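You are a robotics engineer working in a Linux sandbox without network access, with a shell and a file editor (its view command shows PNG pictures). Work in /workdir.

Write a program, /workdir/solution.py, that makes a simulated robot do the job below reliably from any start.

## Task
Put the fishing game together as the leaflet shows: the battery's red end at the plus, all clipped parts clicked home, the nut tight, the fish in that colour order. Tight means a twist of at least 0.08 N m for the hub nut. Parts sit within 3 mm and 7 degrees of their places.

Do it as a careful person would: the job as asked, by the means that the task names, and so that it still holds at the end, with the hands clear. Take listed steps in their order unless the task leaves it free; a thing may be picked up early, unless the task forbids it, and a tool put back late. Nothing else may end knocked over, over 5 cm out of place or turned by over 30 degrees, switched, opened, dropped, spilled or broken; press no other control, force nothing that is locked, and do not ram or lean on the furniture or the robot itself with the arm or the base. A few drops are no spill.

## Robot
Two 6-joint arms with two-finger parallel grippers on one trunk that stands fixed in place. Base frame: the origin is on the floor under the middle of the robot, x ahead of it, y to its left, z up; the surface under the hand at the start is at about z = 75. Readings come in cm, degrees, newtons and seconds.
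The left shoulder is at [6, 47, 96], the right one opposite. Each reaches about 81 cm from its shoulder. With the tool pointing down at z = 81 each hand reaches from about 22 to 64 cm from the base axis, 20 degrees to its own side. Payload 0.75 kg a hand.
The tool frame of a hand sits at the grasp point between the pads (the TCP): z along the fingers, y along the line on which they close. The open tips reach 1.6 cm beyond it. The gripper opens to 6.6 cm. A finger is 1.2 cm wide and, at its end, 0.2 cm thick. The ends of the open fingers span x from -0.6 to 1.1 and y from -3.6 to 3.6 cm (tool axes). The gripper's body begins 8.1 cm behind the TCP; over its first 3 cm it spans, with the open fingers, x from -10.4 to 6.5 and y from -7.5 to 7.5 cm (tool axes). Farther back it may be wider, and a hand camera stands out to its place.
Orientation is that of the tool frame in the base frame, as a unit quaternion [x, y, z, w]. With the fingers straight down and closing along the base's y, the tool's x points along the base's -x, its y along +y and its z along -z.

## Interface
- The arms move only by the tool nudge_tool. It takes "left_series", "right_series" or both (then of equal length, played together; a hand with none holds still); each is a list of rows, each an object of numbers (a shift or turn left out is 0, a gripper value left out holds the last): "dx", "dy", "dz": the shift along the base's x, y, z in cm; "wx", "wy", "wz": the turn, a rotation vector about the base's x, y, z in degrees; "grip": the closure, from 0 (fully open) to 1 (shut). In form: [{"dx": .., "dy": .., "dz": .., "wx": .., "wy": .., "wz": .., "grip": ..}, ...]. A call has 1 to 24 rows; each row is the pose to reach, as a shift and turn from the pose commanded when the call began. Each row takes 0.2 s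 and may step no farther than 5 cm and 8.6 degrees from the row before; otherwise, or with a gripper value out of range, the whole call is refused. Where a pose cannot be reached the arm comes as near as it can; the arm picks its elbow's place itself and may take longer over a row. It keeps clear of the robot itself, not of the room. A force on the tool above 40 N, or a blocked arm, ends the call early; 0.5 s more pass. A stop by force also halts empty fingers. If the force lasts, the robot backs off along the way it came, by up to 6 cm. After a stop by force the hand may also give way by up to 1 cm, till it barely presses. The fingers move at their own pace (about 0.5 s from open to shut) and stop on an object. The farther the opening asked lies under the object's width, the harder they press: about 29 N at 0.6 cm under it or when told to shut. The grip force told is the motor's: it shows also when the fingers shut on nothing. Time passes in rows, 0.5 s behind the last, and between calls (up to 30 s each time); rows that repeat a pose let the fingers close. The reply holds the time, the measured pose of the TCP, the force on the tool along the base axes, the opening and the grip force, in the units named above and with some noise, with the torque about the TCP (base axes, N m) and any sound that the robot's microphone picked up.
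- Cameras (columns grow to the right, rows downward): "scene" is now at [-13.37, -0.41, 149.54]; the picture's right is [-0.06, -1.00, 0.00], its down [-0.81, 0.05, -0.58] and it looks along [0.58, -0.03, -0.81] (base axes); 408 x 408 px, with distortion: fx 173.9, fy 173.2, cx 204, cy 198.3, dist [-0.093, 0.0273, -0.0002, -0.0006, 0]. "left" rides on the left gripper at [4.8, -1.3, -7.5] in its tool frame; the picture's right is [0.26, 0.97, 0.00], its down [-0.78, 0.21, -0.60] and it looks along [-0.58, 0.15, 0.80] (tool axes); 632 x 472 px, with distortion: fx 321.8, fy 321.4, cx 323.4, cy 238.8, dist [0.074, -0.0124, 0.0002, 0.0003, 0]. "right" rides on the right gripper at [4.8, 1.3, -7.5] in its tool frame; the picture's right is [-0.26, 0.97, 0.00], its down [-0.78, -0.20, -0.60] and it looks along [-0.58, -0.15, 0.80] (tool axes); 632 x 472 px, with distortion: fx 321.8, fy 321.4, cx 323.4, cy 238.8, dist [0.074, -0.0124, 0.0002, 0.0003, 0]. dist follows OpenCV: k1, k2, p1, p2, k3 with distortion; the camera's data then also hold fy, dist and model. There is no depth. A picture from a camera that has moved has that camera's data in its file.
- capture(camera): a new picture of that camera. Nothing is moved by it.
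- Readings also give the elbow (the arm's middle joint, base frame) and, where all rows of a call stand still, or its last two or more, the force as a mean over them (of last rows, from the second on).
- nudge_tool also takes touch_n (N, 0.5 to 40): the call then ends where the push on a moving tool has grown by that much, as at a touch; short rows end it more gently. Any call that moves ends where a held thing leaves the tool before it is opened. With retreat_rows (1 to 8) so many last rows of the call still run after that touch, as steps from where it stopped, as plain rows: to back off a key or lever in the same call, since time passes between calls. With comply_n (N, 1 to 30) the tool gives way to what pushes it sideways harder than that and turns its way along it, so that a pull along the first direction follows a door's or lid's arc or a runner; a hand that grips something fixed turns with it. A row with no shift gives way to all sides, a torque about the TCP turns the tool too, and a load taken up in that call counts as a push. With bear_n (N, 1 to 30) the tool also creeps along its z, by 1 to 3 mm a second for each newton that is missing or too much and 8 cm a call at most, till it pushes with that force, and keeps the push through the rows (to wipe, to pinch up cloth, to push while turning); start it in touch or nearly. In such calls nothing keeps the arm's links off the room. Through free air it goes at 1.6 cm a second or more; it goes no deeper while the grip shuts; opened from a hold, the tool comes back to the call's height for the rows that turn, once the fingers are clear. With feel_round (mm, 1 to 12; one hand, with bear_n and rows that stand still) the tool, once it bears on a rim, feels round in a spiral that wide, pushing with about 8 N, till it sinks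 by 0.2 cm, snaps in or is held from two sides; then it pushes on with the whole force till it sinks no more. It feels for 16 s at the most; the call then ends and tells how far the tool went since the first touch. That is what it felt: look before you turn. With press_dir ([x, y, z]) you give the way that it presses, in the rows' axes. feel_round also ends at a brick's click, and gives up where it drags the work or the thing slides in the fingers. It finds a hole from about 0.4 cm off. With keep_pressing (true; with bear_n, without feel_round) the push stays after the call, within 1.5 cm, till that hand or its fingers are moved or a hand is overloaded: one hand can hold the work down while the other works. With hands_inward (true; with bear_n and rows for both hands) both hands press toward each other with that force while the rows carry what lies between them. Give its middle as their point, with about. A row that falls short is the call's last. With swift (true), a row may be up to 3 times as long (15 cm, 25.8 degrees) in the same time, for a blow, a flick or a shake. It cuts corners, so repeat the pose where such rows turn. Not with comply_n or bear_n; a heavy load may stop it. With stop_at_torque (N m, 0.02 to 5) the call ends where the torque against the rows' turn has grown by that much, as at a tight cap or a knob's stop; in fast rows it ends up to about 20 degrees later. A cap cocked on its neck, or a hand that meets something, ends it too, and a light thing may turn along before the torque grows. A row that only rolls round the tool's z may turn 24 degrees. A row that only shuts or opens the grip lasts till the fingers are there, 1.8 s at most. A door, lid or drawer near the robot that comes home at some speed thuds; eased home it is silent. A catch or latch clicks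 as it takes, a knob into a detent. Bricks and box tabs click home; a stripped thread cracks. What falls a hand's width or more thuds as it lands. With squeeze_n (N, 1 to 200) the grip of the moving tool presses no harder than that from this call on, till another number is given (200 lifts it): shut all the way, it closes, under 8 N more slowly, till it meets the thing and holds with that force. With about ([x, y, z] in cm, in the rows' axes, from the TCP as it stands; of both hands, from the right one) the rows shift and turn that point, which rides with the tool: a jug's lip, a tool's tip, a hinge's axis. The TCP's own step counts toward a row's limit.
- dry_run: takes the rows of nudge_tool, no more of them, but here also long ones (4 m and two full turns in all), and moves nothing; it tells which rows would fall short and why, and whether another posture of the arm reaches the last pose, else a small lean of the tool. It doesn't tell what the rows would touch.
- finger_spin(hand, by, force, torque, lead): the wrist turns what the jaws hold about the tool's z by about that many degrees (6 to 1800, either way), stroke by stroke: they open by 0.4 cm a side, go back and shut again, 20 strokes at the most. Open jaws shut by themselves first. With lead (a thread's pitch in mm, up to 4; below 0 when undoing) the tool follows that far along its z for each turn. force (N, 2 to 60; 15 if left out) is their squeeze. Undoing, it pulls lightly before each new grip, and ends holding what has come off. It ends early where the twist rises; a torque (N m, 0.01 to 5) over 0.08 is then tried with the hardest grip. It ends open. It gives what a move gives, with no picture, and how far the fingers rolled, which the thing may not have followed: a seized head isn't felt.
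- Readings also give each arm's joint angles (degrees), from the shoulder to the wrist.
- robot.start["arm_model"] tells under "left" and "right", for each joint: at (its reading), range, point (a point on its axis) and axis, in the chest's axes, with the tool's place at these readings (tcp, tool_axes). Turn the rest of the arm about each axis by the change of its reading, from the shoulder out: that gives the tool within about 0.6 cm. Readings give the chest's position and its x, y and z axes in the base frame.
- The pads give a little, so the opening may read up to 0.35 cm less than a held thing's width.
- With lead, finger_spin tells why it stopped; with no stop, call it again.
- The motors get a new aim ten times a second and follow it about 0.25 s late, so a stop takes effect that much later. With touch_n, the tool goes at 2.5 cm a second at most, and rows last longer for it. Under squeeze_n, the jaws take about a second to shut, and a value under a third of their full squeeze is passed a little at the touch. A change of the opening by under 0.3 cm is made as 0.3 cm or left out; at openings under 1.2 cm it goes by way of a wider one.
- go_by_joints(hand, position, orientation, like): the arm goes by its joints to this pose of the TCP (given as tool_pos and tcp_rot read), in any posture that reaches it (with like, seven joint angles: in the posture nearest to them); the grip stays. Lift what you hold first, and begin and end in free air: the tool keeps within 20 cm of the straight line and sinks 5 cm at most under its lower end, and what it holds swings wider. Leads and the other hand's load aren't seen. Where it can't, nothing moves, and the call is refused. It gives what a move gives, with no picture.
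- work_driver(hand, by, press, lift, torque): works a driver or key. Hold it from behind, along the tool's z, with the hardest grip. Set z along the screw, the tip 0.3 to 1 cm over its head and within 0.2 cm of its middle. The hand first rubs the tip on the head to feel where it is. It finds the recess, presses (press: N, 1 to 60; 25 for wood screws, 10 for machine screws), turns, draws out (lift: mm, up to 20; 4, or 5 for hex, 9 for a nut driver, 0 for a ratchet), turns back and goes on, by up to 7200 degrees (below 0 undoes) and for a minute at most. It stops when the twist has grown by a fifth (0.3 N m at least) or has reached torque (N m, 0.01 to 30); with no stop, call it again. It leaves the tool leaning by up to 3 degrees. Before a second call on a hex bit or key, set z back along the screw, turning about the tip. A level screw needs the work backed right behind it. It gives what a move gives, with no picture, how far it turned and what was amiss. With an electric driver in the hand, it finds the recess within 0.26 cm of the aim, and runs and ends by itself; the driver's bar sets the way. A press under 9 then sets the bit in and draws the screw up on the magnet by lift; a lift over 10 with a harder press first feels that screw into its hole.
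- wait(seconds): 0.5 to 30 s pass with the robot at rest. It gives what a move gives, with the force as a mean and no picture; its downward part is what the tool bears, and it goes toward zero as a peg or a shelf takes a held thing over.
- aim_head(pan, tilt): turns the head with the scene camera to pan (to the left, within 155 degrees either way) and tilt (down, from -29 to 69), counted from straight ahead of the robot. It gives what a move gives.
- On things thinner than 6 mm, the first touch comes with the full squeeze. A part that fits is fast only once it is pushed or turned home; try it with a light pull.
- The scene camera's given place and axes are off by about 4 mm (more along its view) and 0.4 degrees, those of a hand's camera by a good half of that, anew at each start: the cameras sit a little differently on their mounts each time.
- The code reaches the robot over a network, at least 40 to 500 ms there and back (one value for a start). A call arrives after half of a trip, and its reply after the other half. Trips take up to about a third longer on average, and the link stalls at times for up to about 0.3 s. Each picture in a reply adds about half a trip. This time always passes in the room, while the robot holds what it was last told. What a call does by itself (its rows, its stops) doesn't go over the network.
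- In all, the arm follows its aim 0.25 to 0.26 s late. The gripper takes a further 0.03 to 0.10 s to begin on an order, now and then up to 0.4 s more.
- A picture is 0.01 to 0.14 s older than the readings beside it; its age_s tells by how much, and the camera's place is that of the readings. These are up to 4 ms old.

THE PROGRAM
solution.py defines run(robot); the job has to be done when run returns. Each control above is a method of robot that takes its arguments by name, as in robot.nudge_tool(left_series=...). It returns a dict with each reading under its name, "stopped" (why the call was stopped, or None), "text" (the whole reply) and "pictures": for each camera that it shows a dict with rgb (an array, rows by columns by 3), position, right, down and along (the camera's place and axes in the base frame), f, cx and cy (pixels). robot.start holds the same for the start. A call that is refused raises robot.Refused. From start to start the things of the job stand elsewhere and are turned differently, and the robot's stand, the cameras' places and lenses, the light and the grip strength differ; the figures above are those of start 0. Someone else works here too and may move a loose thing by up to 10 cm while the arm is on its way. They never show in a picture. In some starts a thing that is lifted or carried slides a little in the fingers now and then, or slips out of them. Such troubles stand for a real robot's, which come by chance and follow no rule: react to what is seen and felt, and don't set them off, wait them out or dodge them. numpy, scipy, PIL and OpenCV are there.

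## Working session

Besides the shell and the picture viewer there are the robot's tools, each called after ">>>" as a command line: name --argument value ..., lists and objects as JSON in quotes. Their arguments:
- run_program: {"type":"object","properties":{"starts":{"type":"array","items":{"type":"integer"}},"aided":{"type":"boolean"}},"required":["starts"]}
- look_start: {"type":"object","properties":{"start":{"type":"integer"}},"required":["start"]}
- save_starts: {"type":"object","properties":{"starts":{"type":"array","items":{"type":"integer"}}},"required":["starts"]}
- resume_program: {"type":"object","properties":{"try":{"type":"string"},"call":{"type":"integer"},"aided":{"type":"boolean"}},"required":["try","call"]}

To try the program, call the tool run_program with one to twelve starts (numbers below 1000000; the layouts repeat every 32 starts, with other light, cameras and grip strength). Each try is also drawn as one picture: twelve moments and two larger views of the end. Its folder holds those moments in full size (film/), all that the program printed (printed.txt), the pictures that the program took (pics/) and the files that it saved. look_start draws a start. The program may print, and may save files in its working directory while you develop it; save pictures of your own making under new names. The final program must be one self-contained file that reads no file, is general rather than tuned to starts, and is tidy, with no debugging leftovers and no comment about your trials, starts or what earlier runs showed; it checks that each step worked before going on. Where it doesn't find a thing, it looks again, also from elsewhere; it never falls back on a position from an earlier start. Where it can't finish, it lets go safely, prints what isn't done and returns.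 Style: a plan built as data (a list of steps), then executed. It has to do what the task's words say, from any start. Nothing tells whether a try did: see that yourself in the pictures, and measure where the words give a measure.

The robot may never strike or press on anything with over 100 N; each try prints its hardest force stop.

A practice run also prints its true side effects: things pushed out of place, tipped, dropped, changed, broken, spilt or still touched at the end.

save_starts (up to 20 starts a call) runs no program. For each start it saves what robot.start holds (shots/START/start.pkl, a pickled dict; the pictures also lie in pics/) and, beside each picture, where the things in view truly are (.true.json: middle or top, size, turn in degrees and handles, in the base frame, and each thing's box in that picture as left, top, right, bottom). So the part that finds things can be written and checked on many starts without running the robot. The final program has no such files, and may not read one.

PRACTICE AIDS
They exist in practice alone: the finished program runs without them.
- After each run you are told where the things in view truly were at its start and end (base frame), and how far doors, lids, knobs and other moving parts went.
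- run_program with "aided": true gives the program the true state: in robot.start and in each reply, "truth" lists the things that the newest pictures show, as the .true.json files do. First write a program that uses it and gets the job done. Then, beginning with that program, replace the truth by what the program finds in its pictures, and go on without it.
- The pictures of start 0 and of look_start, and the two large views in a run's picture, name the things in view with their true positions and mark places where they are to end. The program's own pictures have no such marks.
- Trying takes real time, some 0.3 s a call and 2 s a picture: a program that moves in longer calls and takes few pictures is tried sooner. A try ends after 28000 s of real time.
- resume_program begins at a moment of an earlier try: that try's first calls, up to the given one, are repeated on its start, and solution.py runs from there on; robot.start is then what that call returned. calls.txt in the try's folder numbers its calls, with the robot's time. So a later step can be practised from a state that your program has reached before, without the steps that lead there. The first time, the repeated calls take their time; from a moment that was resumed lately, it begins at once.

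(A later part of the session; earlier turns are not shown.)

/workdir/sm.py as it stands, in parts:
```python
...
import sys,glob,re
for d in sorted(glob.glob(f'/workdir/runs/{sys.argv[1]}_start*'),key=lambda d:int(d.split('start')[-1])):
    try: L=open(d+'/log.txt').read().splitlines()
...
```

>>> run_program --starts '[22,23,24,25,26,27,28,29,30,31]'

```text
start 22: the program ran to its end; ended at 1188 s after 666 calls; force stops 0; side effects: none; picture: runs/038_start22/film.png
truly, at the start (base frame, cm): pond turntable middle [45.3, 30.5, 77.8], turned -90.0 degrees; red fish middle [47.9, -19.6, 78.1], turned -90.0 degrees; yellow fish middle [43.5, -14.0, 78.1], turned -90.0 degrees; white fish middle [52.3, -19.6, 78.1], turned -90.0 degrees; red fish middle [43.5, -25.2, 78.1], turned -90.0 degrees; yellow fish middle [47.9, -25.2, 78.1], turned -90.0 degrees; white fish middle [43.5, -19.6, 78.1], turned -90.0 degrees; red fish middle [52.3, -14.0, 78.1], turned -90.0 degrees; yellow fish middle [58.5, -25.3, 76.7], turned 91.0 degrees; white fish middle [47.9, -14.0, 78.1], turned -90.0 degrees; game battery middle [31.3, 30.0, 77.6], turned -90.0 degrees; geared motor middle [37.7, -14.0, 77.7], turned -90.0 degrees; drive cog middle [39.8, 43.2, 75.6], turned 28.0 degrees; motor housing middle [37.5, -24.0, 77.4], turned -90.0 degrees; hub nut middle [25.0, 22.7, 76.2], turned -89.0 degrees; fishing rod middle [31.3, -20.0, 77.5], turned -90.0 degrees
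truly, at the end (base frame, cm): pond turntable middle [41.3, 8.8, 80.0], turned -91.0 degrees; red fish middle [36.2, 11.8, 80.6], turned -156.0 degrees; yellow fish middle [45.0, 4.2, 80.6], turned 154.0 degrees; white fish middle [47.2, 7.8, 80.6], turned -162.0 degrees; red fish middle [46.6, 11.8, 80.6], turned -1.0 degrees; yellow fish middle [35.4, 7.8, 80.6], turned 109.0 degrees; white fish middle [37.4, 4.2, 80.6], turned -139.0 degrees; red fish middle [41.3, 2.8, 80.6], turned 19.0 degrees; yellow fish middle [43.4, 14.3, 80.6], turned -89.0 degrees; white fish middle [39.3, 14.4, 80.6], turned -172.0 degrees; drive cog middle [41.3, -0.4, 79.4], turned 43.0 degrees; motor housing middle [41.3, -3.8, 79.4], turned -90.0 degrees; hub nut middle [41.3, 8.8, 82.1], turned 98.0 degrees; fishing rod middle [50.5, 4.0, 79.6], turned -90.0 degrees; fishing rod middle [32.1, 4.0, 79.6], turned -90.0 degrees
The fishing game is put together.

start 23: the program ran to its end; ended at 1398 s after 758 calls; force stops 0; side effects: none; picture: runs/038_start23/film.png
truly, at the start (base frame, cm): pond turntable middle [50.3, 20.5, 77.8], turned -90.0 degrees; red fish middle [52.9, -29.6, 78.1], turned -90.0 degrees; yellow fish middle [48.5, -24.0, 78.1], turned -90.0 degrees; white fish middle [68.0, -32.3, 76.3], turned 78.0 degrees; red fish middle [50.1, -39.5, 78.1], turned 118.0 degrees; yellow fish middle [52.9, -35.2, 78.1], turned -90.0 degrees; white fish middle [41.4, -27.0, 78.1], turned 179.0 degrees; red fish middle [57.3, -24.0, 78.1], turned -90.0 degrees; yellow fish middle [57.3, -35.2, 78.1], turned -90.0 degrees; white fish middle [52.9, -24.0, 78.1], turned -90.0 degrees; game battery middle [36.3, 20.0, 77.6], turned -90.0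 degrees; geared motor middle [28.6, -8.9, 76.1], turned 149.0 degrees; drive cog middle [38.3, 28.8, 77.0], turned -2.0 degrees; motor housing middle [42.5, -34.0, 77.4], turned -90.0 degrees; hub nut middle [38.7, 16.3, 77.1], turned 6.0 degrees; fishing rod middle [36.3, -30.0, 77.5], turned -90.0 degrees
truly, at the end (base frame, cm): pond turntable middle [46.3, -1.2, 80.0], turned -90.0 degrees; yellow fish middle [48.3, 4.4, 80.6], turned -29.0 degrees; white fish middle [42.4, -5.7, 80.6], turned -75.0 degrees; red fish middle [46.4, -7.1, 80.6], turned -3.0 degrees; yellow fish middle [40.3, -2.3, 80.6], turned 172.0 degrees; white fish middle [52.3, -2.2, 80.6], turned -80.0 degrees; red fish middle [41.1, 1.8, 80.6], turned 148.0 degrees; yellow fish middle [50.1, -5.8, 80.6], turned -179.0 degrees; white fish middle [44.2, 4.5, 80.6], turned -159.0 degrees; motor housing middle [46.3, -13.8, 79.4], turned -90.0 degrees; hub nut middle [46.3, -1.2, 82.1], turned 9.0 degrees; fishing rod middle [55.5, -6.0, 79.6], turned -90.0 degrees; fishing rod middle [37.1, -6.0, 79.6], turned -90.0 degrees
the battery does not sit at its place; trying again
The fishing game is put together.

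start 24: the program ran to its end; ended at 1277 s after 610 calls; force stops 0; side effects: none; picture: runs/038_start24/film.png
truly, at the start (base frame, cm): pond turntable middle [45.3, 20.5, 77.8], turned -90.0 degrees; red fish middle [47.9, -29.6, 78.1], turned -90.0 degrees; yellow fish middle [43.5, -24.0, 78.1], turned -90.0 degrees; white fish middle [52.3, -29.6, 78.1], turned -90.0 degrees; red fish middle [43.5, -35.2, 78.1], turned -90.0 degrees; yellow fish middle [47.9, -35.2, 78.1], turned -90.0 degrees; white fish middle [43.5, -29.6, 78.1], turned -90.0 degrees; red fish middle [52.3, -24.0, 78.1], turned -90.0 degrees; yellow fish middle [53.4, -37.8, 78.1], turned 36.0 degrees; white fish middle [47.9, -24.0, 78.1], turned -90.0 degrees; game battery middle [31.3, 20.0, 77.6], turned -90.0 degrees; geared motor middle [37.7, -24.0, 77.7], turned -90.0 degrees; motor housing middle [37.5, -34.0, 77.4], turned -90.0 degrees; hub nut middle [25.1, 12.5, 76.3], turned -154.0 degrees; fishing rod middle [31.3, -30.0, 77.5], turned -90.0 degrees; fishing rod middle [27.7, -30.0, 77.5], turned -90.0 degrees
truly, at the end (base frame, cm): pond turntable middle [41.3, -1.3, 80.0], turned -90.0 degrees; red fish middle [46.4, 1.8, 80.6], turned -135.0 degrees; yellow fish middle [43.4, 4.4, 80.6], turned 15.0 degrees; white fish middle [39.3, 4.3, 80.6], turned -79.0 degrees; red fish middle [41.4, -7.3, 80.6], turned -16.0 degrees; yellow fish middle [35.4, -2.3, 80.6], turned 169.0 degrees; white fish middle [47.2, -2.3, 80.6], turned 176.0 degrees; red fish middle [36.2, 1.7, 80.6], turned -31.0 degrees; yellow fish middle [45.2, -5.8, 80.6], turned -76.0 degrees; white fish middle [37.5, -5.8, 80.6], turned 139.0 degrees; motor housing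 middle [41.3, -13.8, 79.4], turned -90.0 degrees; hub nut middle [41.3, -1.2, 82.1], turned 16.0 degrees; fishing rod middle [50.5, -6.0, 79.6], turned -90.0 degrees; fishing rod middle [32.1, -6.1, 79.6], turned -90.0 degrees
The fishing game is put together.

start 25: the program ran to its end; ended at 1408 s after 795 calls; force stops 0; side effects: none; picture: runs/038_start25/film.png
truly, at the start (base frame, cm): pond turntable middle [50.3, 25.5, 77.8], turned -90.0 degrees; red fish middle [52.9, -24.6, 78.1], turned -90.0 degrees; yellow fish middle [41.4, -21.1, 78.1], turned -60.0 degrees; white fish middle [57.3, -24.6, 78.1], turned -90.0 degrees; red fish middle [48.5, -30.2, 78.1], turned -90.0 degrees; yellow fish middle [52.9, -30.2, 78.1], turned -90.0 degrees; white fish middle [48.5, -24.6, 78.1], turned -90.0 degrees; red fish middle [57.3, -19.0, 78.1], turned -90.0 degrees; yellow fish middle [62.4, -31.6, 76.7], turned -6.0 degrees; white fish middle [52.9, -19.0, 78.1], turned -90.0 degrees; game battery middle [36.3, 25.0, 77.6], turned -90.0 degrees; geared motor middle [47.0, -36.8, 76.1], turned 158.0 degrees; drive cog middle [38.5, 38.2, 75.6], turned -108.0 degrees; motor housing middle [42.5, -29.0, 77.4], turned -90.0 degrees; hub nut middle [30.1, 20.9, 76.3], turned 82.0 degrees; fishing rod middle [36.3, -25.0, 77.5], turned -90.0 degrees
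truly, at the end (base frame, cm): pond turntable middle [46.3, 3.9, 80.0], turned -90.0 degrees; red fish middle [51.4, 6.9, 80.6], turned -61.0 degrees; yellow fish middle [50.3, -0.8, 80.6], turned 33.0 degrees; white fish middle [42.5, -0.7, 80.6], turned 105.0 degrees; red fish middle [46.4, -2.1, 80.6], turned 166.0 degrees; yellow fish middle [48.3, 9.4, 80.6], turned 170.0 degrees; white fish middle [52.1, 2.9, 80.6], turned -113.0 degrees; red fish middle [41.1, 6.9, 80.6], turned -107.0 degrees; yellow fish middle [40.4, 2.9, 80.6], turned 22.0 degrees; white fish middle [44.1, 9.5, 80.6], turned -108.0 degrees; geared motor middle [46.3, -6.8, 78.4], turned -90.0 degrees; motor housing middle [46.3, -8.7, 79.4], turned -90.0 degrees; hub nut middle [46.3, 3.8, 82.1], turned -128.0 degrees; fishing rod middle [37.1, -1.0, 79.6], turned -90.0 degrees; fishing rod middle [55.5, -0.9, 79.6], turned -90.0 degrees
the cog has turned in the fingers; trying again
the cog has turned in the fingers; putting it down as it is
The fishing game is put together.

start 26: the program ran to its end; ended at 1414 s after 874 calls; force stops 0; side effects: none; picture: runs/038_start26/film.png
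truly, at the start (base frame, cm): pond turntable middle [60.3, 15.5, 77.8], turned -90.0 degrees; red fish middle [62.9, -34.6, 78.1], turned -90.0 degrees; yellow fish middle [58.5, -29.0, 78.1], turned -90.0 degrees; white fish middle [67.3, -34.6, 78.1], turned -90.0 degrees; red fish middle [58.5, -40.2, 78.1], turned -90.0 degrees; yellow fish middle [62.9, -40.2, 78.1], turned -90.0 degrees; white fish middle [58.5, -34.6, 78.1], turned -90.0 degrees; red fish middle [67.3, -29.0, 78.1], turned -90.0 degrees; yellow fish middle [69.7, -43.0, 78.1], turned 62.0 degrees; white fish middle [62.9, -29.0, 78.1], turned -90.0 degrees; game battery middle [46.3, 15.0, 77.6], turned -90.0 degrees; geared motor middle [52.4, -32.1, 77.5], turned 154.0 degrees; motor housing middle [53.9, -47.5, 76.9], turned 5.0 degrees; hub nut middle [39.5, 10.5, 76.3], turned -90.0 degrees; fishing rod middle [46.3, -35.0, 77.5], turned -90.0 degrees; fishing rod middle [42.7, -35.0, 77.5], turned -90.0 degrees
truly, at the end (base frame, cm): pond turntable middle [56.3, -6.1, 80.0], turned -90.0 degrees; red fish middle [61.5, -3.1, 80.6], turned -136.0 degrees; yellow fish middle [60.3, -10.7, 80.6], turned -16.0 degrees; white fish middle [52.5, -10.7, 80.6], turned -136.0 degrees; red fish middle [56.3, -12.1, 80.6], turned 46.0 degrees; yellow fish middle [58.3, -0.4, 80.6], turned -127.0 degrees; white fish middle [62.2, -7.1, 80.6], turned -99.0 degrees; red fish middle [51.0, -3.1, 80.6], turned -104.0 degrees; yellow fish middle [50.4, -7.1, 80.6], turned 43.0 degrees; white fish middle [54.2, -0.4, 80.6], turned -11.0 degrees; drive cog middle [56.3, -15.3, 79.4], turned 95.0 degrees; motor housing middle [56.3, -18.7, 79.4], turned -90.0 degrees; hub nut middle [56.3,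 -6.2, 82.1], turned -22.0 degrees; fishing rod middle [65.5, -11.0, 79.6], turned -90.0 degrees; fishing rod middle [47.1, -11.0, 79.6], turned -90.0 degrees
truly, parts that move: rear wheels turns from 0 (shut) to 360 (open) degrees: 0 at the start, 0 to 0 on the way, 0 at the end
the cog is not where it should be; trying again
the nut does not sit at its place; trying again
the white fish does not sit at its place; trying again
The fishing game is put together.

start 27: the program ran to its end; ended at 1107 s after 642 calls; force stops 0; side effects: none; picture: runs/038_start27/film.png
truly, at the start (base frame, cm): pond turntable middle [45.3, 25.5, 77.8], turned -90.0 degrees; red fish middle [47.9, -24.6, 78.1], turned -90.0 degrees; yellow fish middle [43.5, -19.0, 78.1], turned -90.0 degrees; white fish middle [60.1, -24.6, 76.7], turned 55.0 degrees; red fish middle [45.7, -34.1, 78.1], turned 87.0 degrees; yellow fish middle [47.9, -30.2, 78.1], turned -90.0 degrees; white fish middle [43.5, -24.6, 78.1], turned -90.0 degrees; red fish middle [52.3, -19.0, 78.1], turned -90.0 degrees; yellow fish middle [64.0, -32.6, 76.2], turned -76.0 degrees; white fish middle [47.9, -19.0, 78.1], turned -90.0 degrees; game battery middle [31.3, 25.0, 77.6], turned -90.0 degrees; geared motor middle [37.7, -19.0, 77.7], turned -90.0 degrees; drive cog middle [32.0, 33.8, 77.0], turned 60.0 degrees; motor housing middle [37.5, -29.0, 77.4], turned -90.0 degrees; hub nut middle [27.8, 15.6, 77.1], turned -19.0 degrees; fishing rod middle [31.3, -25.0, 77.5], turned -90.0 degrees
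truly, at the end (base frame, cm): pond turntable middle [41.3, 3.8, 80.0], turned -89.0 degrees; red fish middle [36.1, 6.7, 80.6], turned 175.0 degrees; yellow fish middle [45.2, -0.8, 80.6], turned 129.0 degrees; white fish middle [37.6, -0.8, 80.6], turned 42.0 degrees; red fish middle [46.6, 6.9, 80.6], turned -38.0 degrees; yellow fish middle [43.3, 9.5, 80.6], turned 178.0 degrees; white fish middle [47.2, 2.9, 80.6], turned -128.0 degrees; red fish middle [41.4, -2.3, 80.6], turned 159.0 degrees; yellow fish middle [35.4, 2.7, 80.6], turned 81.0 degrees; white fish middle [39.2, 9.5, 80.6], turned -97.0 degrees; geared motor middle [41.3, -6.8, 78.4], turned -91.0 degrees; drive cog middle [41.3, -5.4, 79.4], turned 90.0 degrees; motor housing middle [41.3, -8.8, 79.4], turned -90.0 degrees; hub nut middle [41.3, 3.8, 82.1], turned -175.0 degrees; fishing rod middle [50.5, -1.1, 79.6], turned -90.0 degrees; fishing rod middle [32.1, -1.0, 79.6], turned -90.0 degrees
the white fish is not where it should be; trying again
The fishing game is put together.

start 28: the program ran to its end; ended at 1180 s after 747 calls; force stops 0; side effects: none; picture: runs/038_start28/film.png
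truly, at the start (base frame, cm): pond turntable middle [60.3, 15.5, 77.8], turned -90.0 degrees; red fish middle [62.9, -34.6, 78.1], turned -90.0 degrees; yellow fish middle [58.5, -29.0, 78.1], turned -90.0 degrees; white fish middle [67.3, -34.6, 78.1], turned -90.0 degrees; red fish middle [58.5, -40.2, 78.1], turned -90.0 degrees; yellow fish middle [63.0, -44.4, 78.1], turned 91.0 degrees; white fish middle [58.5, -34.6, 78.1], turned -90.0 degrees; red fish middle [67.3, -29.0, 78.1], turned -90.0 degrees; yellow fish middle [67.3, -40.2, 78.1], turned -90.0 degrees; white fish middle [62.9, -29.0, 78.1], turned -90.0 degrees; game battery middle [46.3, 15.0, 77.6], turned -90.0 degrees; geared motor middle [50.5, -31.4, 77.5], turned 18.0 degrees; motor housing middle [52.5, -39.0, 77.4], turned -90.0 degrees; hub nut middle [40.0, 4.1, 76.1], turned -153.0 degrees; fishing rod middle [46.3, -35.0, 77.5], turned -90.0 degrees; fishing rod middle [42.7, -35.0, 77.5], turned -90.0 degrees
truly, at the end (base frame, cm): pond turntable middle [56.3, -6.2, 80.0], turned -88.0 degrees; red fish middle [61.5, -3.1, 80.6], turned -147.0 degrees; yellow fish middle [60.2, -10.8, 80.6], turned -163.0 degrees; white fish middle [52.6, -10.8, 80.6], turned -115.0 degrees; red fish middle [56.4, -12.1, 80.6], turned -18.0 degrees; red fish middle [51.0, -3.4, 80.6], turned -114.0 degrees; yellow fish middle [50.4, -7.4, 80.6], turned -104.0 degrees; drive cog middle [56.2, -15.4, 79.4], turned 99.0 degrees; motor housing middle [56.3, -18.8, 79.4], turned -90.0 degrees; hub nut middle [56.3, -6.2, 82.1], turned 35.0 degrees; fishing rod middle [47.1, -11.0, 79.6], turned -90.0 degrees; fishing rod middle [65.5, -11.0, 79.6], turned -90.0 degrees
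truly, parts that move: rear wheels turns from 0 (shut) to 360 (open) degrees: 0 at the start, 0 to 0 on the way, 0 at the end; drive stick turns from 0 (shut) to 25 (open) degrees: -0 at the start, -0 to -0 on the way, -0 at the end
The fishing game is put together.

start 29: the program ran to its end; ended at 1400 s after 825 calls; force stops 0; side effects: none; picture: runs/038_start29/film.png
truly, at the start (base frame, cm): pond turntable middle [55.3, 30.5, 77.8], turned -90.0 degrees; red fish middle [57.9, -19.6, 78.1], turned -90.0 degrees; yellow fish middle [48.3, -12.8, 78.1], turned -51.0 degrees; white fish middle [69.5, -19.1, 76.7], turned 176.0 degrees; red fish middle [53.5, -25.2, 78.1], turned -90.0 degrees; yellow fish middle [57.9, -25.2, 78.1], turned -90.0 degrees; white fish middle [53.5, -19.6, 78.1], turned -90.0 degrees; red fish middle [62.3, -14.0, 78.1], turned -90.0 degrees; yellow fish middle [68.2, -29.0, 76.7], turned -15.0 degrees; white fish middle [57.9, -14.0, 78.1], turned -90.0 degrees; game battery middle [41.3, 30.0, 77.6], turned -90.0 degrees; geared motor middle [37.8, -2.3, 77.5], turned 70.0 degrees; motor housing middle [47.5, -24.0, 77.4], turned -90.0 degrees; hub nut middle [37.4, 16.6, 77.1], turned -31.0 degrees; fishing rod middle [41.3, -20.0, 77.5], turned -90.0 degrees; fishing rod middle [37.7, -20.0, 77.5], turned -90.0 degrees
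truly, at the end (base frame, cm): pond turntable middle [51.3, 8.8, 80.0], turned -89.0 degrees; red fish middle [56.5, 11.9, 80.6], turned 86.0 degrees; yellow fish middle [55.3, 4.2, 80.6], turned -52.0 degrees; white fish middle [47.6, 4.2, 80.6], turned -150.0 degrees; red fish middle [51.4, 2.8, 80.6], turned -143.0 degrees; yellow fish middle [53.3, 14.4, 80.6], turned 172.0 degrees; white fish middle [57.2, 7.8, 80.6], turned 160.0 degrees; red fish middle [46.0, 11.8, 80.6], turned -102.0 degrees; yellow fish middle [45.4, 7.7, 80.6], turned 22.0 degrees; white fish middle [49.3, 14.4, 80.6], turned -136.0 degrees; geared motor middle [51.3, -1.8, 78.4], turned -91.0 degrees; drive cog middle [51.3, -0.4, 79.4], turned -15.0 degrees; motor housing middle [51.3, -3.8, 79.4], turned -90.0 degrees; hub nut middle [51.3, 8.8, 82.1], turned 77.0 degrees; fishing rod middle [60.5, 4.0, 79.6], turned -90.0 degrees; fishing rod middle [42.1, 4.0, 79.6], turned -90.0 degrees
the fingers have not got the cog; trying again
The fishing game is put together.

start 30: the program ran to its end; ended at 1350 s after 785 calls; force stops 0; side effects: none; picture: runs/038_start30/film.png
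truly, at the start (base frame, cm): pond turntable middle [55.3, 20.5, 77.8], turned -90.0 degrees; red fish middle [57.9, -29.6, 78.1], turned -90.0 degrees; yellow fish middle [53.5, -24.0, 78.1], turned -90.0 degrees; white fish middle [62.3, -29.6, 78.1], turned -90.0 degrees; red fish middle [53.5, -35.2, 78.1], turned -90.0 degrees; yellow fish middle [57.9, -35.2, 78.1], turned -90.0 degrees; white fish middle [53.5, -29.6, 78.1], turned -90.0 degrees; red fish middle [62.3, -24.0, 78.1], turned -90.0 degrees; yellow fish middle [66.3, -35.2, 76.7], turned 95.0 degrees; white fish middle [57.9, -24.0, 78.1], turned -90.0 degrees; game battery middle [41.3, 20.0, 77.6], turned -90.0 degrees; geared motor middle [56.0, -44.5, 76.3], turned -161.0 degrees; drive cog middle [42.8, 31.4, 76.2], turned -167.0 degrees; motor housing middle [47.5, -34.0, 77.4], turned -90.0 degrees; hub nut middle [41.3, 13.5, 77.1], turned -90.0 degrees; fishing rod middle [41.3, -30.0, 77.5], turned -90.0 degrees
truly, at the end (base frame, cm): pond turntable middle [51.3, -1.2, 80.0], turned -90.0 degrees; red fish middle [51.4, -7.1, 80.6], turned -149.0 degrees; yellow fish middle [55.3, -5.8, 80.6], turned 18.0 degrees; white fish middle [47.4, -5.8, 80.6], turned -121.0 degrees; red fish middle [56.6, 1.8, 80.6], turned -169.0 degrees; yellow fish middle [53.4, 4.4, 80.6], turned -147.0 degrees; white fish middle [49.2, 4.4, 80.6], turned 177.0 degrees; red fish middle [46.1, 1.8, 80.6], turned -50.0 degrees; yellow fish middle [45.3, -2.2, 80.6], turned 65.0 degrees; white fish middle [57.2, -2.2, 80.6], turned -114.0 degrees; geared motor middle [51.3, -11.8, 78.4], turned -90.0 degrees; drive cog middle [51.3, -10.4, 79.4], turned 157.0 degrees; motor housing middle [51.3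, -13.8, 79.4], turned -90.0 degrees; hub nut middle [51.3, -1.2, 82.1], turned -96.0 degrees; fishing rod middle [42.1, -6.0, 79.6], turned -90.0 degrees; fishing rod middle [60.5, -6.0, 79.6], turned -90.0 degrees
the left arm stopped in row 3 (left hand): the held thing left the tool; the commanded pose is now the measured one; trying again
the red fish is not where it should be; trying again
The fishing game is put together.

start 31: the program ran to its end; ended at 1329 s after 727 calls; force stops 0; side effects: none; picture: runs/038_start31/film.png
truly, at the start (base frame, cm): pond turntable middle [50.3, 25.5, 77.8], turned -90.0 degrees; red fish middle [52.9, -24.6, 78.1], turned -90.0 degrees; yellow fish middle [48.5, -19.0, 78.1], turned -90.0 degrees; white fish middle [61.0, -25.5, 76.7], turned 17.0 degrees; red fish middle [48.5, -30.2, 78.1], turned -90.0 degrees; yellow fish middle [52.9, -30.2, 78.1], turned -90.0 degrees; white fish middle [48.5, -24.6, 78.1], turned -90.0 degrees; red fish middle [61.1, -19.3, 76.7], turned -79.0 degrees; yellow fish middle [62.3, -34.0, 76.7], turned -19.0 degrees; white fish middle [52.9, -19.0, 78.1], turned -90.0 degrees; game battery middle [36.3, 25.0, 77.6], turned -90.0 degrees; geared motor middle [44.5, -18.8, 77.5], turned 95.0 degrees; drive cog middle [32.2, 36.3, 76.2], turned -166.0 degrees; motor housing middle [42.5, -29.0, 77.4], turned -90.0 degrees; hub nut middle [33.1, 12.7, 77.1], turned 97.0 degrees; fishing rod middle [36.3, -25.0, 77.5], turned -90.0 degrees
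truly, at the end (base frame, cm): pond turntable middle [46.2, 3.8, 80.0], turned -90.0 degrees; red fish middle [46.3, -2.2, 80.6], turned -129.0 degrees; yellow fish middle [50.1, -0.7, 80.6], turned -54.0 degrees; white fish middle [42.4, -0.8, 80.6], turned -27.0 degrees; red fish middle [51.4, 6.7, 80.6], turned -2.0 degrees; yellow fish middle [48.3, 9.5, 80.6], turned -123.0 degrees; white fish middle [52.2, 2.8, 80.6], turned -18.0 degrees; red fish middle [41.0, 6.9, 80.6], turned 13.0 degrees; yellow fish middle [40.4, 2.7, 80.6], turned -37.0 degrees; white fish middle [44.2, 9.4, 80.6], turned -158.0 degrees; geared motor middle [46.3, -6.8, 78.4], turned -91.0 degrees; drive cog middle [46.3, -5.4, 79.4], turned 12.0 degrees; motor housing middle [46.3, -8.8, 79.4], turned -90.0 degrees; hub nut middle [46.3, 3.8, 82.1], turned 44.0 degrees; fishing rod middle [37.1, -1.0, 79.6], turned -90.0 degrees; fishing rod middle [55.5, -1.0, 79.6], turned -90.0 degrees
The fishing game is put together.
```

View /workdir/runs/038_start28/film.png

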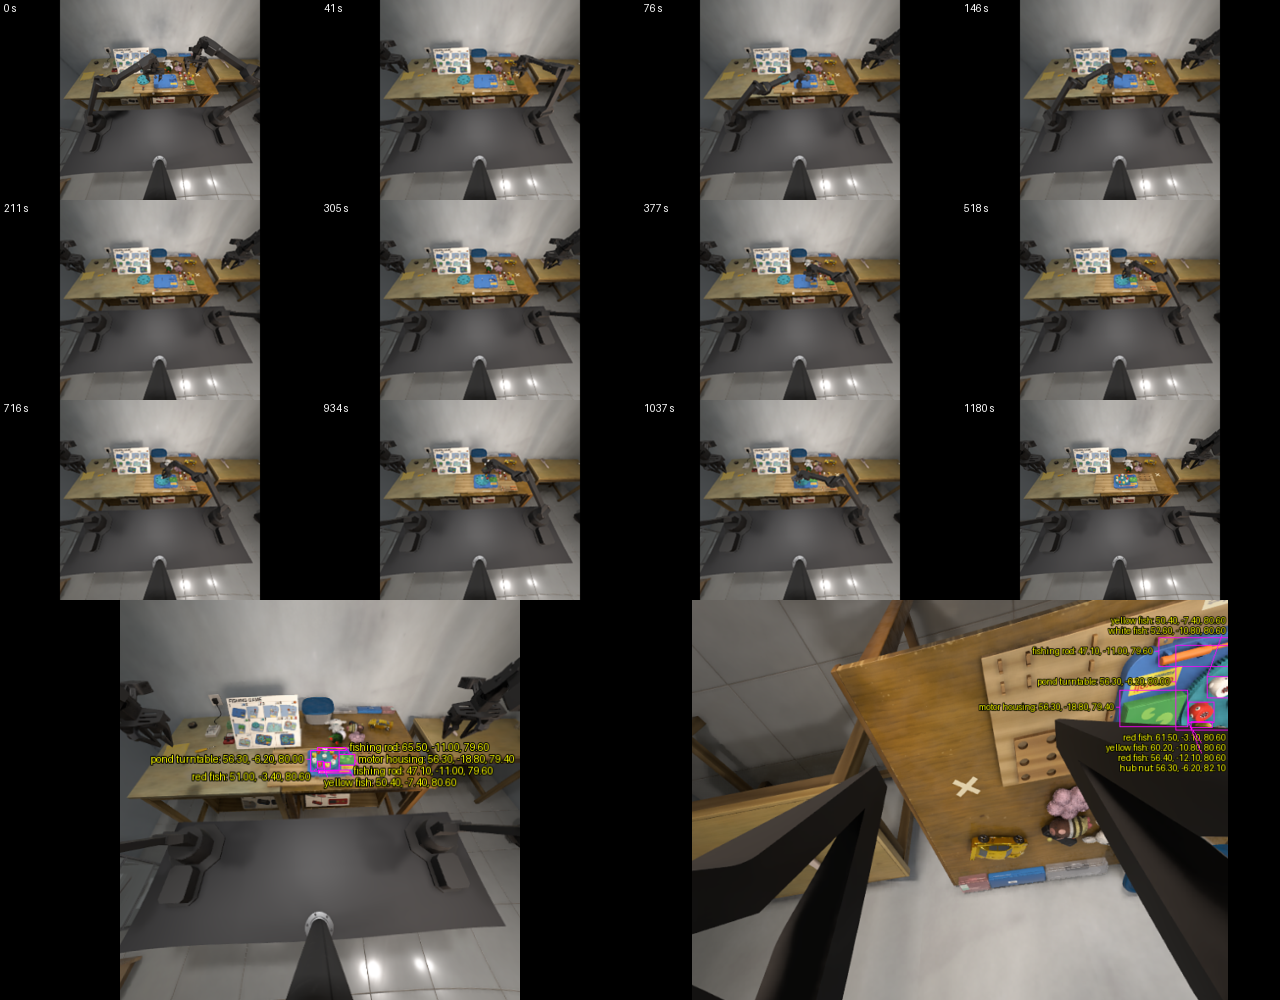

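View /workdir/runs/038_start23/film.png

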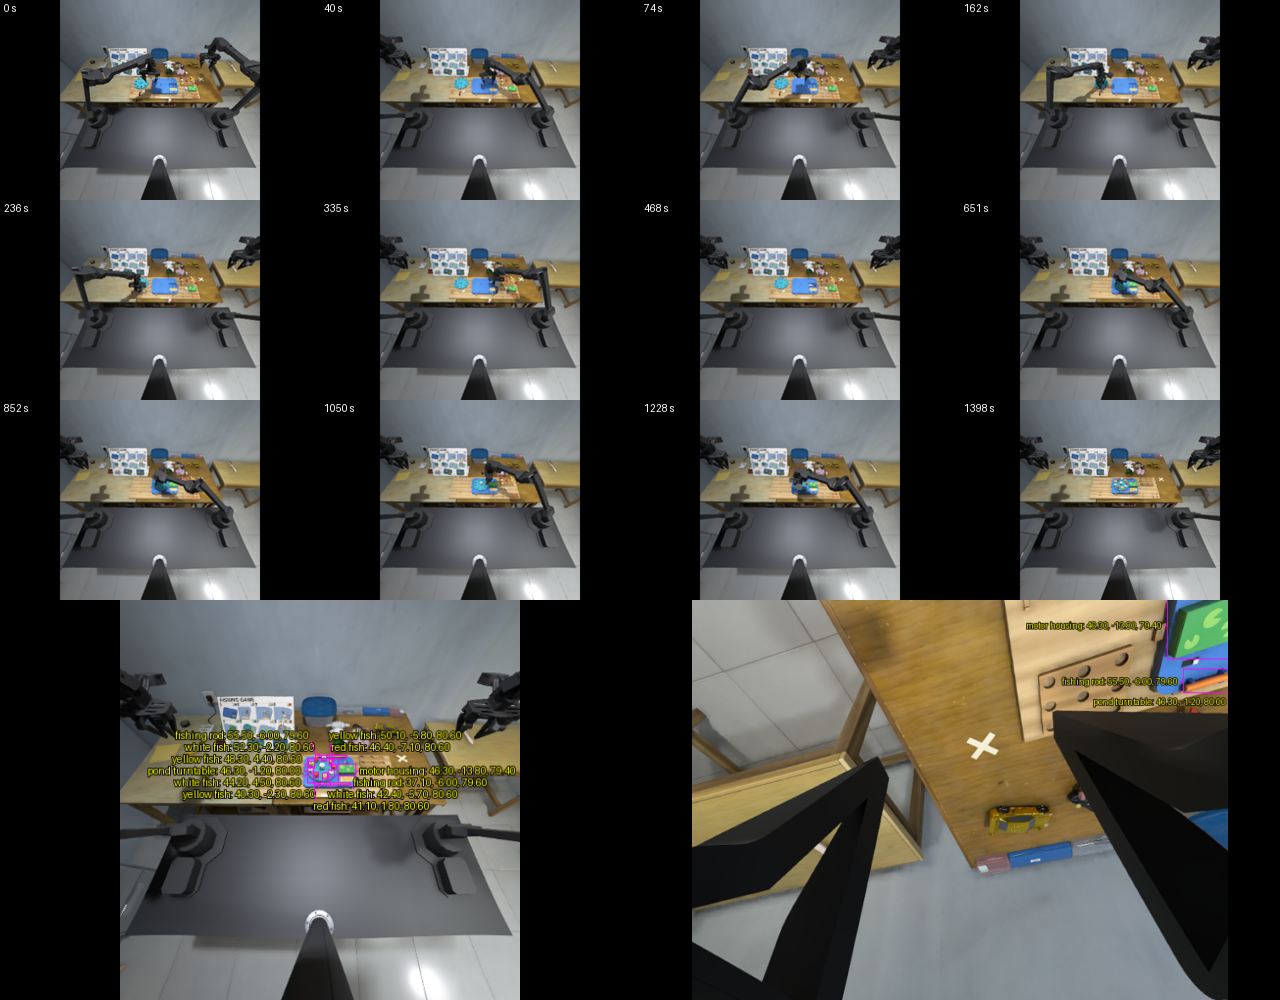

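```bash
cd /workdir; ls runs/038_start28 runs/038_start28/film; ls runs/038_start28/pics | tail -8; ls runs/038_start28/pics | wc -l; head -5 runs/038_start28/calls.txt | cut -c1-300; df -h /workdir | tail -1
```

```text
runs/038_start28:
calls.txt
film
film.png
pics
printed.txt
solution.py

runs/038_start28/film:
00_0s.png
01_41s.png
02_76s.png
03_146s.png
04_211s.png
05_305s.png
06_377s.png
07_518s.png
08_716s.png
09_934s.png
10_1037s.png
11_1180s.png
784_right.json
784_right.png
795_right.json
795_right.png
797_right.json
797_right.png
799_right.json
799_right.png
208
1 0.9 s go_by_joints
2 1.7 s go_by_joints
3 5.7 s nudge_tool
4 8.2 s nudge_tool
5 8.2 s capture
/dev/vda        252G   12G   70G  14% /
```

```bash
cd /workdir; cat > endpics.py <<'E'
"""endpics.py PREFIX [k] : the last close-up of each try"""
import sys,glob,cv2,numpy as np,os
ims=[]; k=int(sys.argv[2]) if len(sys.argv)>2 else -2
for d in sorted(glob.glob(f'runs/{sys.argv[1]}_start*'),key=lambda d:int(d.split('start')[1])):
    P=sorted(glob.glob(d+'/pics/*.png'),key=lambda p:int(os.path.basename(p).split('_')[0])); im=cv2.imread(P[k])[:400,70:570].copy()
    im=((im/255.)**.75*255).astype(np.uint8); cv2.putText(im,d.split('start')[1],(5,28),0,1,(255,0,255),2); ims.append(im)
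ims+=[ims[0]*0]*(-len(ims)%4)
cv2.imwrite('v/ends.png',np.concatenate([np.concatenate(ims[i:i+4],1) for i in range(0,len(ims),4)]))
E
python3 endpics.py 038
```

```text
(no output)
```

View /workdir/v/ends.png

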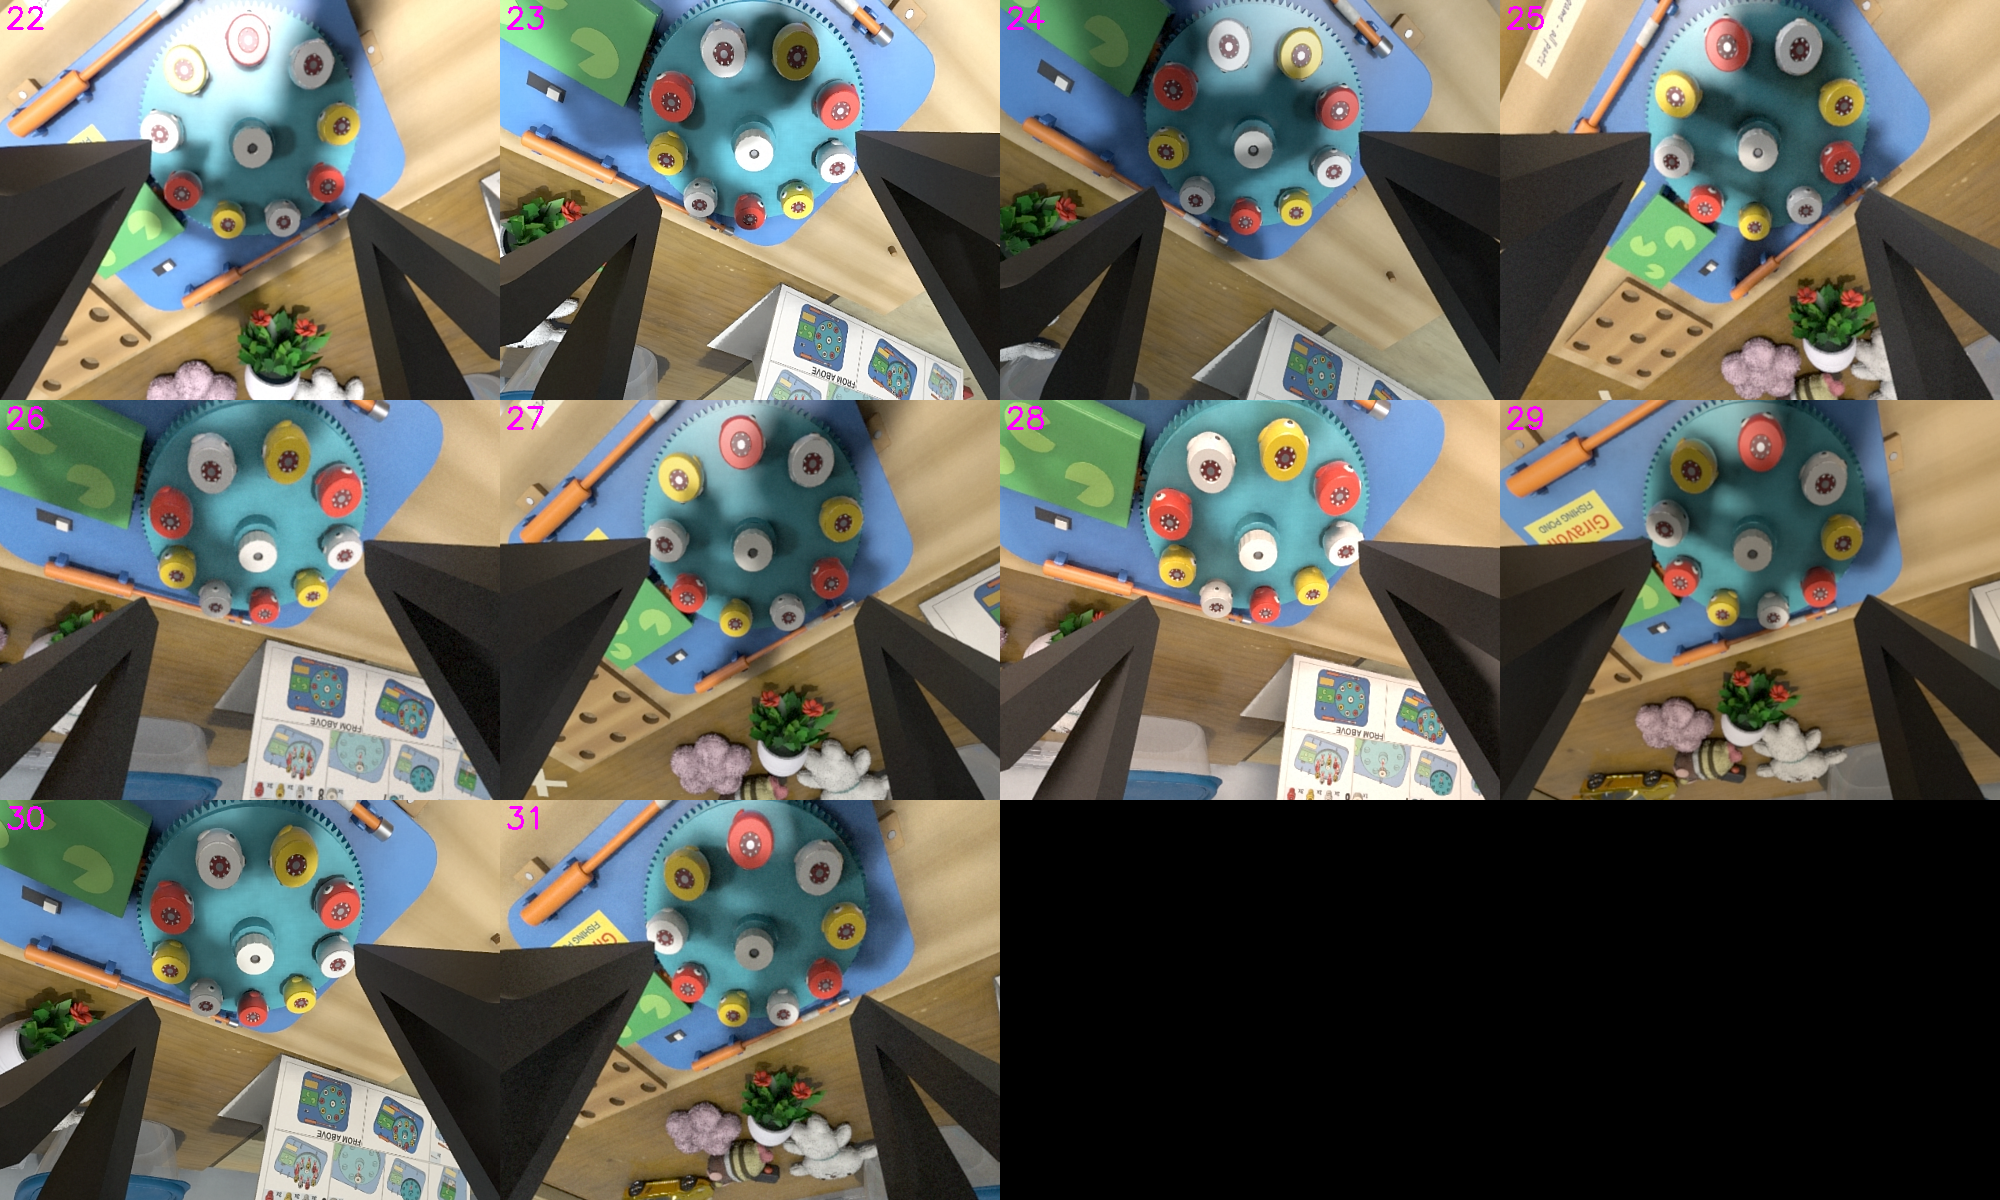

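```bash
cd /workdir; ls v | grep -i -E "leaf|lf|sheet" | head; ls runs | head -30 | tr '\n' ' '; ls runs/038_start22/pics | sort -n | head -12 | tr '\n' ' '; cat runs/038_start22/pics/$(ls runs/038_start22/pics | sort -n | grep json | sed -n 5p) | head -c 700; ls shots/0 shots/0/pics; cat shots/0/pics/000_scene.true.json | head -c 2500
```

```text
002_start1 003_start0 005_start0 006_start0 006_start10 006_start12 007_start0 008_start0 008_start10 009_start0 010_start0 011_start0 012_start0 012_start3 013_start1 013_start10 013_start13 013_start15 013_start16 013_start18 013_start2 013_start20 013_start4 013_start5 013_start7 013_start8 014_start10 015_start10 016_start10 017_start10 000_left.json 000_left.png 000_right.json 000_right.png 000_scene.json 000_scene.png 006_right.json 006_right.png 008_right.json 008_right.png 011_right.json 011_right.png {"position": [38.19, -6.41, 102.02], "right": [-0.9226, 0.3821, -0.0547], "down": [0.2965, 0.7921, 0.5336], "along": [0.2472, 0.4759, -0.844], "f": 321.8, "cx": 323.4, "cy": 238.8, "fy": 321.4, "dist": [0.074, -0.0124, 0.0002, 0.0003, 0], "model": "radial", "age_s": 0.057}shots/0:
pics
start.pkl

shots/0/pics:
000_left.json
000_left.png
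000_left.true.json
000_right.json
000_right.png
000_right.true.json
000_scene.json
000_scene.png
000_scene.true.json
{"time_s": 0.0, "things": [{"name": "pond turntable", "centre": [45.3, 20.5, 77.8], "size": [15.8, 15.8, 2.8], "yaw": -90.0, "tilt": 0, "foot_top_z": [76.4, 79.2], "box": [144, 180, 175, 204]}, {"name": "red fish", "centre": [47.9, -29.6, 78.1], "size": [2.6, 2.6, 3.4], "yaw": -90.0, "tilt": 0, "foot_top_z": [76.4, 79.8], "box": [249, 180, 255, 185]}, {"name": "yellow fish", "centre": [35.1, -23.4, 78.1], "size": [2.6, 2.6, 3.4], "yaw": -68.0, "tilt": 0, "foot_top_z": [76.4, 79.8], "box": [242, 198, 248, 205]}, {"name": "white fish", "centre": [61.1, -31.3, 76.7], "size": [2.6, 2.6, 3.4], "yaw": -10.0, "tilt": 180, "foot_top_z": [75.0, 78.4]}, {"name": "red fish", "centre": [43.5, -35.2, 78.1], "size": [2.6, 2.6, 3.4], "yaw": -90.0, "tilt": 0, "foot_top_z": [76.4, 79.8], "box": [261, 185, 266, 191]}, {"name": "yellow fish", "centre": [47.9, -35.2, 78.1], "size": [2.6, 2.6, 3.4], "yaw": -90.0, "tilt": 0, "foot_top_z": [76.4, 79.8], "box": [259, 179, 264, 185]}, {"name": "white fish", "centre": [43.5, -29.6, 78.1], "size": [2.6, 2.6, 3.4], "yaw": -90.0, "tilt": 0, "foot_top_z": [76.4, 79.8], "box": [250, 185, 257, 191]}, {"name": "red fish", "centre": [52.3, -24.0, 78.1], "size": [2.6, 2.6, 3.4], "yaw": -90.0, "tilt": 0, "foot_top_z": [76.4, 79.8]}, {"name": "yellow fish", "centre": [56.2, -38.1, 76.7], "size": [2.6, 2.6, 3.4], "yaw": 159.0, "tilt": 0, "foot_top_z": [75.0, 78.4]}, {"name": "white fish", "centre": [47.9, -24.0, 78.1], "size": [2.6, 2.6, 3.4], "yaw": -90.0, "tilt": 0, "foot_top_z": [76.4, 79.8], "box": [239, 180, 244, 186]}, {"name": "game battery", "centre": [31.3, 20.0, 77.6], "size": [1.4, 5.0, 1.4], "yaw": -90.0, "tilt": 0, "foot_top_z": [76.9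, 78.3], "box": [156, 208, 159, 218]}, {"name": "geared motor", "centre": [49.4, -41.7, 76.7], "size": [4.0, 2.2, 2.7], "yaw": 105.0, "tilt": 140, "foot_top_z": [74.3, 79.0], "box": [269, 180, 276, 184]}, {"name": "drive cog", "centre": [29.7, 33.1, 75.6], "size": [2.3, 2.3, 1.2], "yaw": 120.0, "tilt": 0, "foot_top_z": [75.0, 76.2]}, {"name": "motor housing", "centre": [37.5, -34.0, 77.4], "size": [8.5, 5.9, 2.0], "yaw": -90.0, "tilt": 0, "foot_top_z": [76.4, 78.4], "box": [254, 193, 273, 205]}, {"name": "fishing rod", "centre": [31.3, -30.0, 77.5], "size": [17.2, 1.2, 1.2], "yaw": -90.0, "tilt": 0, "foot_top_z": [76.9, 78.1], "box": [242, 207, 276, 211]}, {"name": "fishing rod", "centre": [27.7, -30.0, 77.5], "size": [17.2, 1.2, 1.2], "yaw": -90.0, "tilt": 0, "foot_top_z": [76.9, 78.1], "box": [243, 
```

```bash
cd /workdir; ls v | grep -v "IH_\|^S[0-9]" | tr '\n' ' '; echo; ls runs/002_start1/pics runs/003_start0/pics | tr '\n' ' '; ls runs | head -3; ls pics | head
```

```text
D.pkl F1.pkl F10.pkl F13.pkl F15.pkl F16.pkl F18.pkl F2.pkl F20.pkl F4.pkl F5.pkl F7.pkl F8.pkl P1.pkl P10.pkl P13.pkl P15.pkl P16.pkl P18.pkl P2.pkl P20.pkl P4.pkl P5.pkl P7.pkl P8.pkl V11.pkl VB.pkl Wi.pkl a.png a.txt b.png b.txt ends.png ih.png lagrows.pkl mask.png o1.png o1.txt o2.png o2.txt paints.pkl t43.png t45.png tmp.png 
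runs/002_start1/pics: 000_left.json 000_left.png 000_right.json 000_right.png 000_scene.json 000_scene.png  runs/003_start0/pics: 000_left.json 000_left.png 000_right.json 000_right.png 000_scene.json 000_scene.png 002_left.json 002_left.png 004_left.json 004_left.png 007_left.json 007_left.png 009_left.json 009_left.png 011_left.json 011_left.png 013_left.json 013_left.png 016_left.json 016_left.png 002_start1
003_start0
005_start0
```

```bash
cd /workdir; python3 - <<'E'
import cv2,glob,numpy as np
P=sorted(glob.glob('runs/003_start0/pics/0*_left.png'))[1:]
ims=[cv2.imread(p) for p in P]; ims+=[ims[0]*0]*(-len(ims)%3)
cv2.imwrite('v/a.png',np.concatenate([np.concatenate(ims[i:i+3],1) for i in range(0,len(ims),3)])); print(P)
E
```

```text
['runs/003_start0/pics/002_left.png', 'runs/003_start0/pics/004_left.png', 'runs/003_start0/pics/007_left.png', 'runs/003_start0/pics/009_left.png', 'runs/003_start0/pics/011_left.png', 'runs/003_start0/pics/013_left.png', 'runs/003_start0/pics/016_left.png']
```

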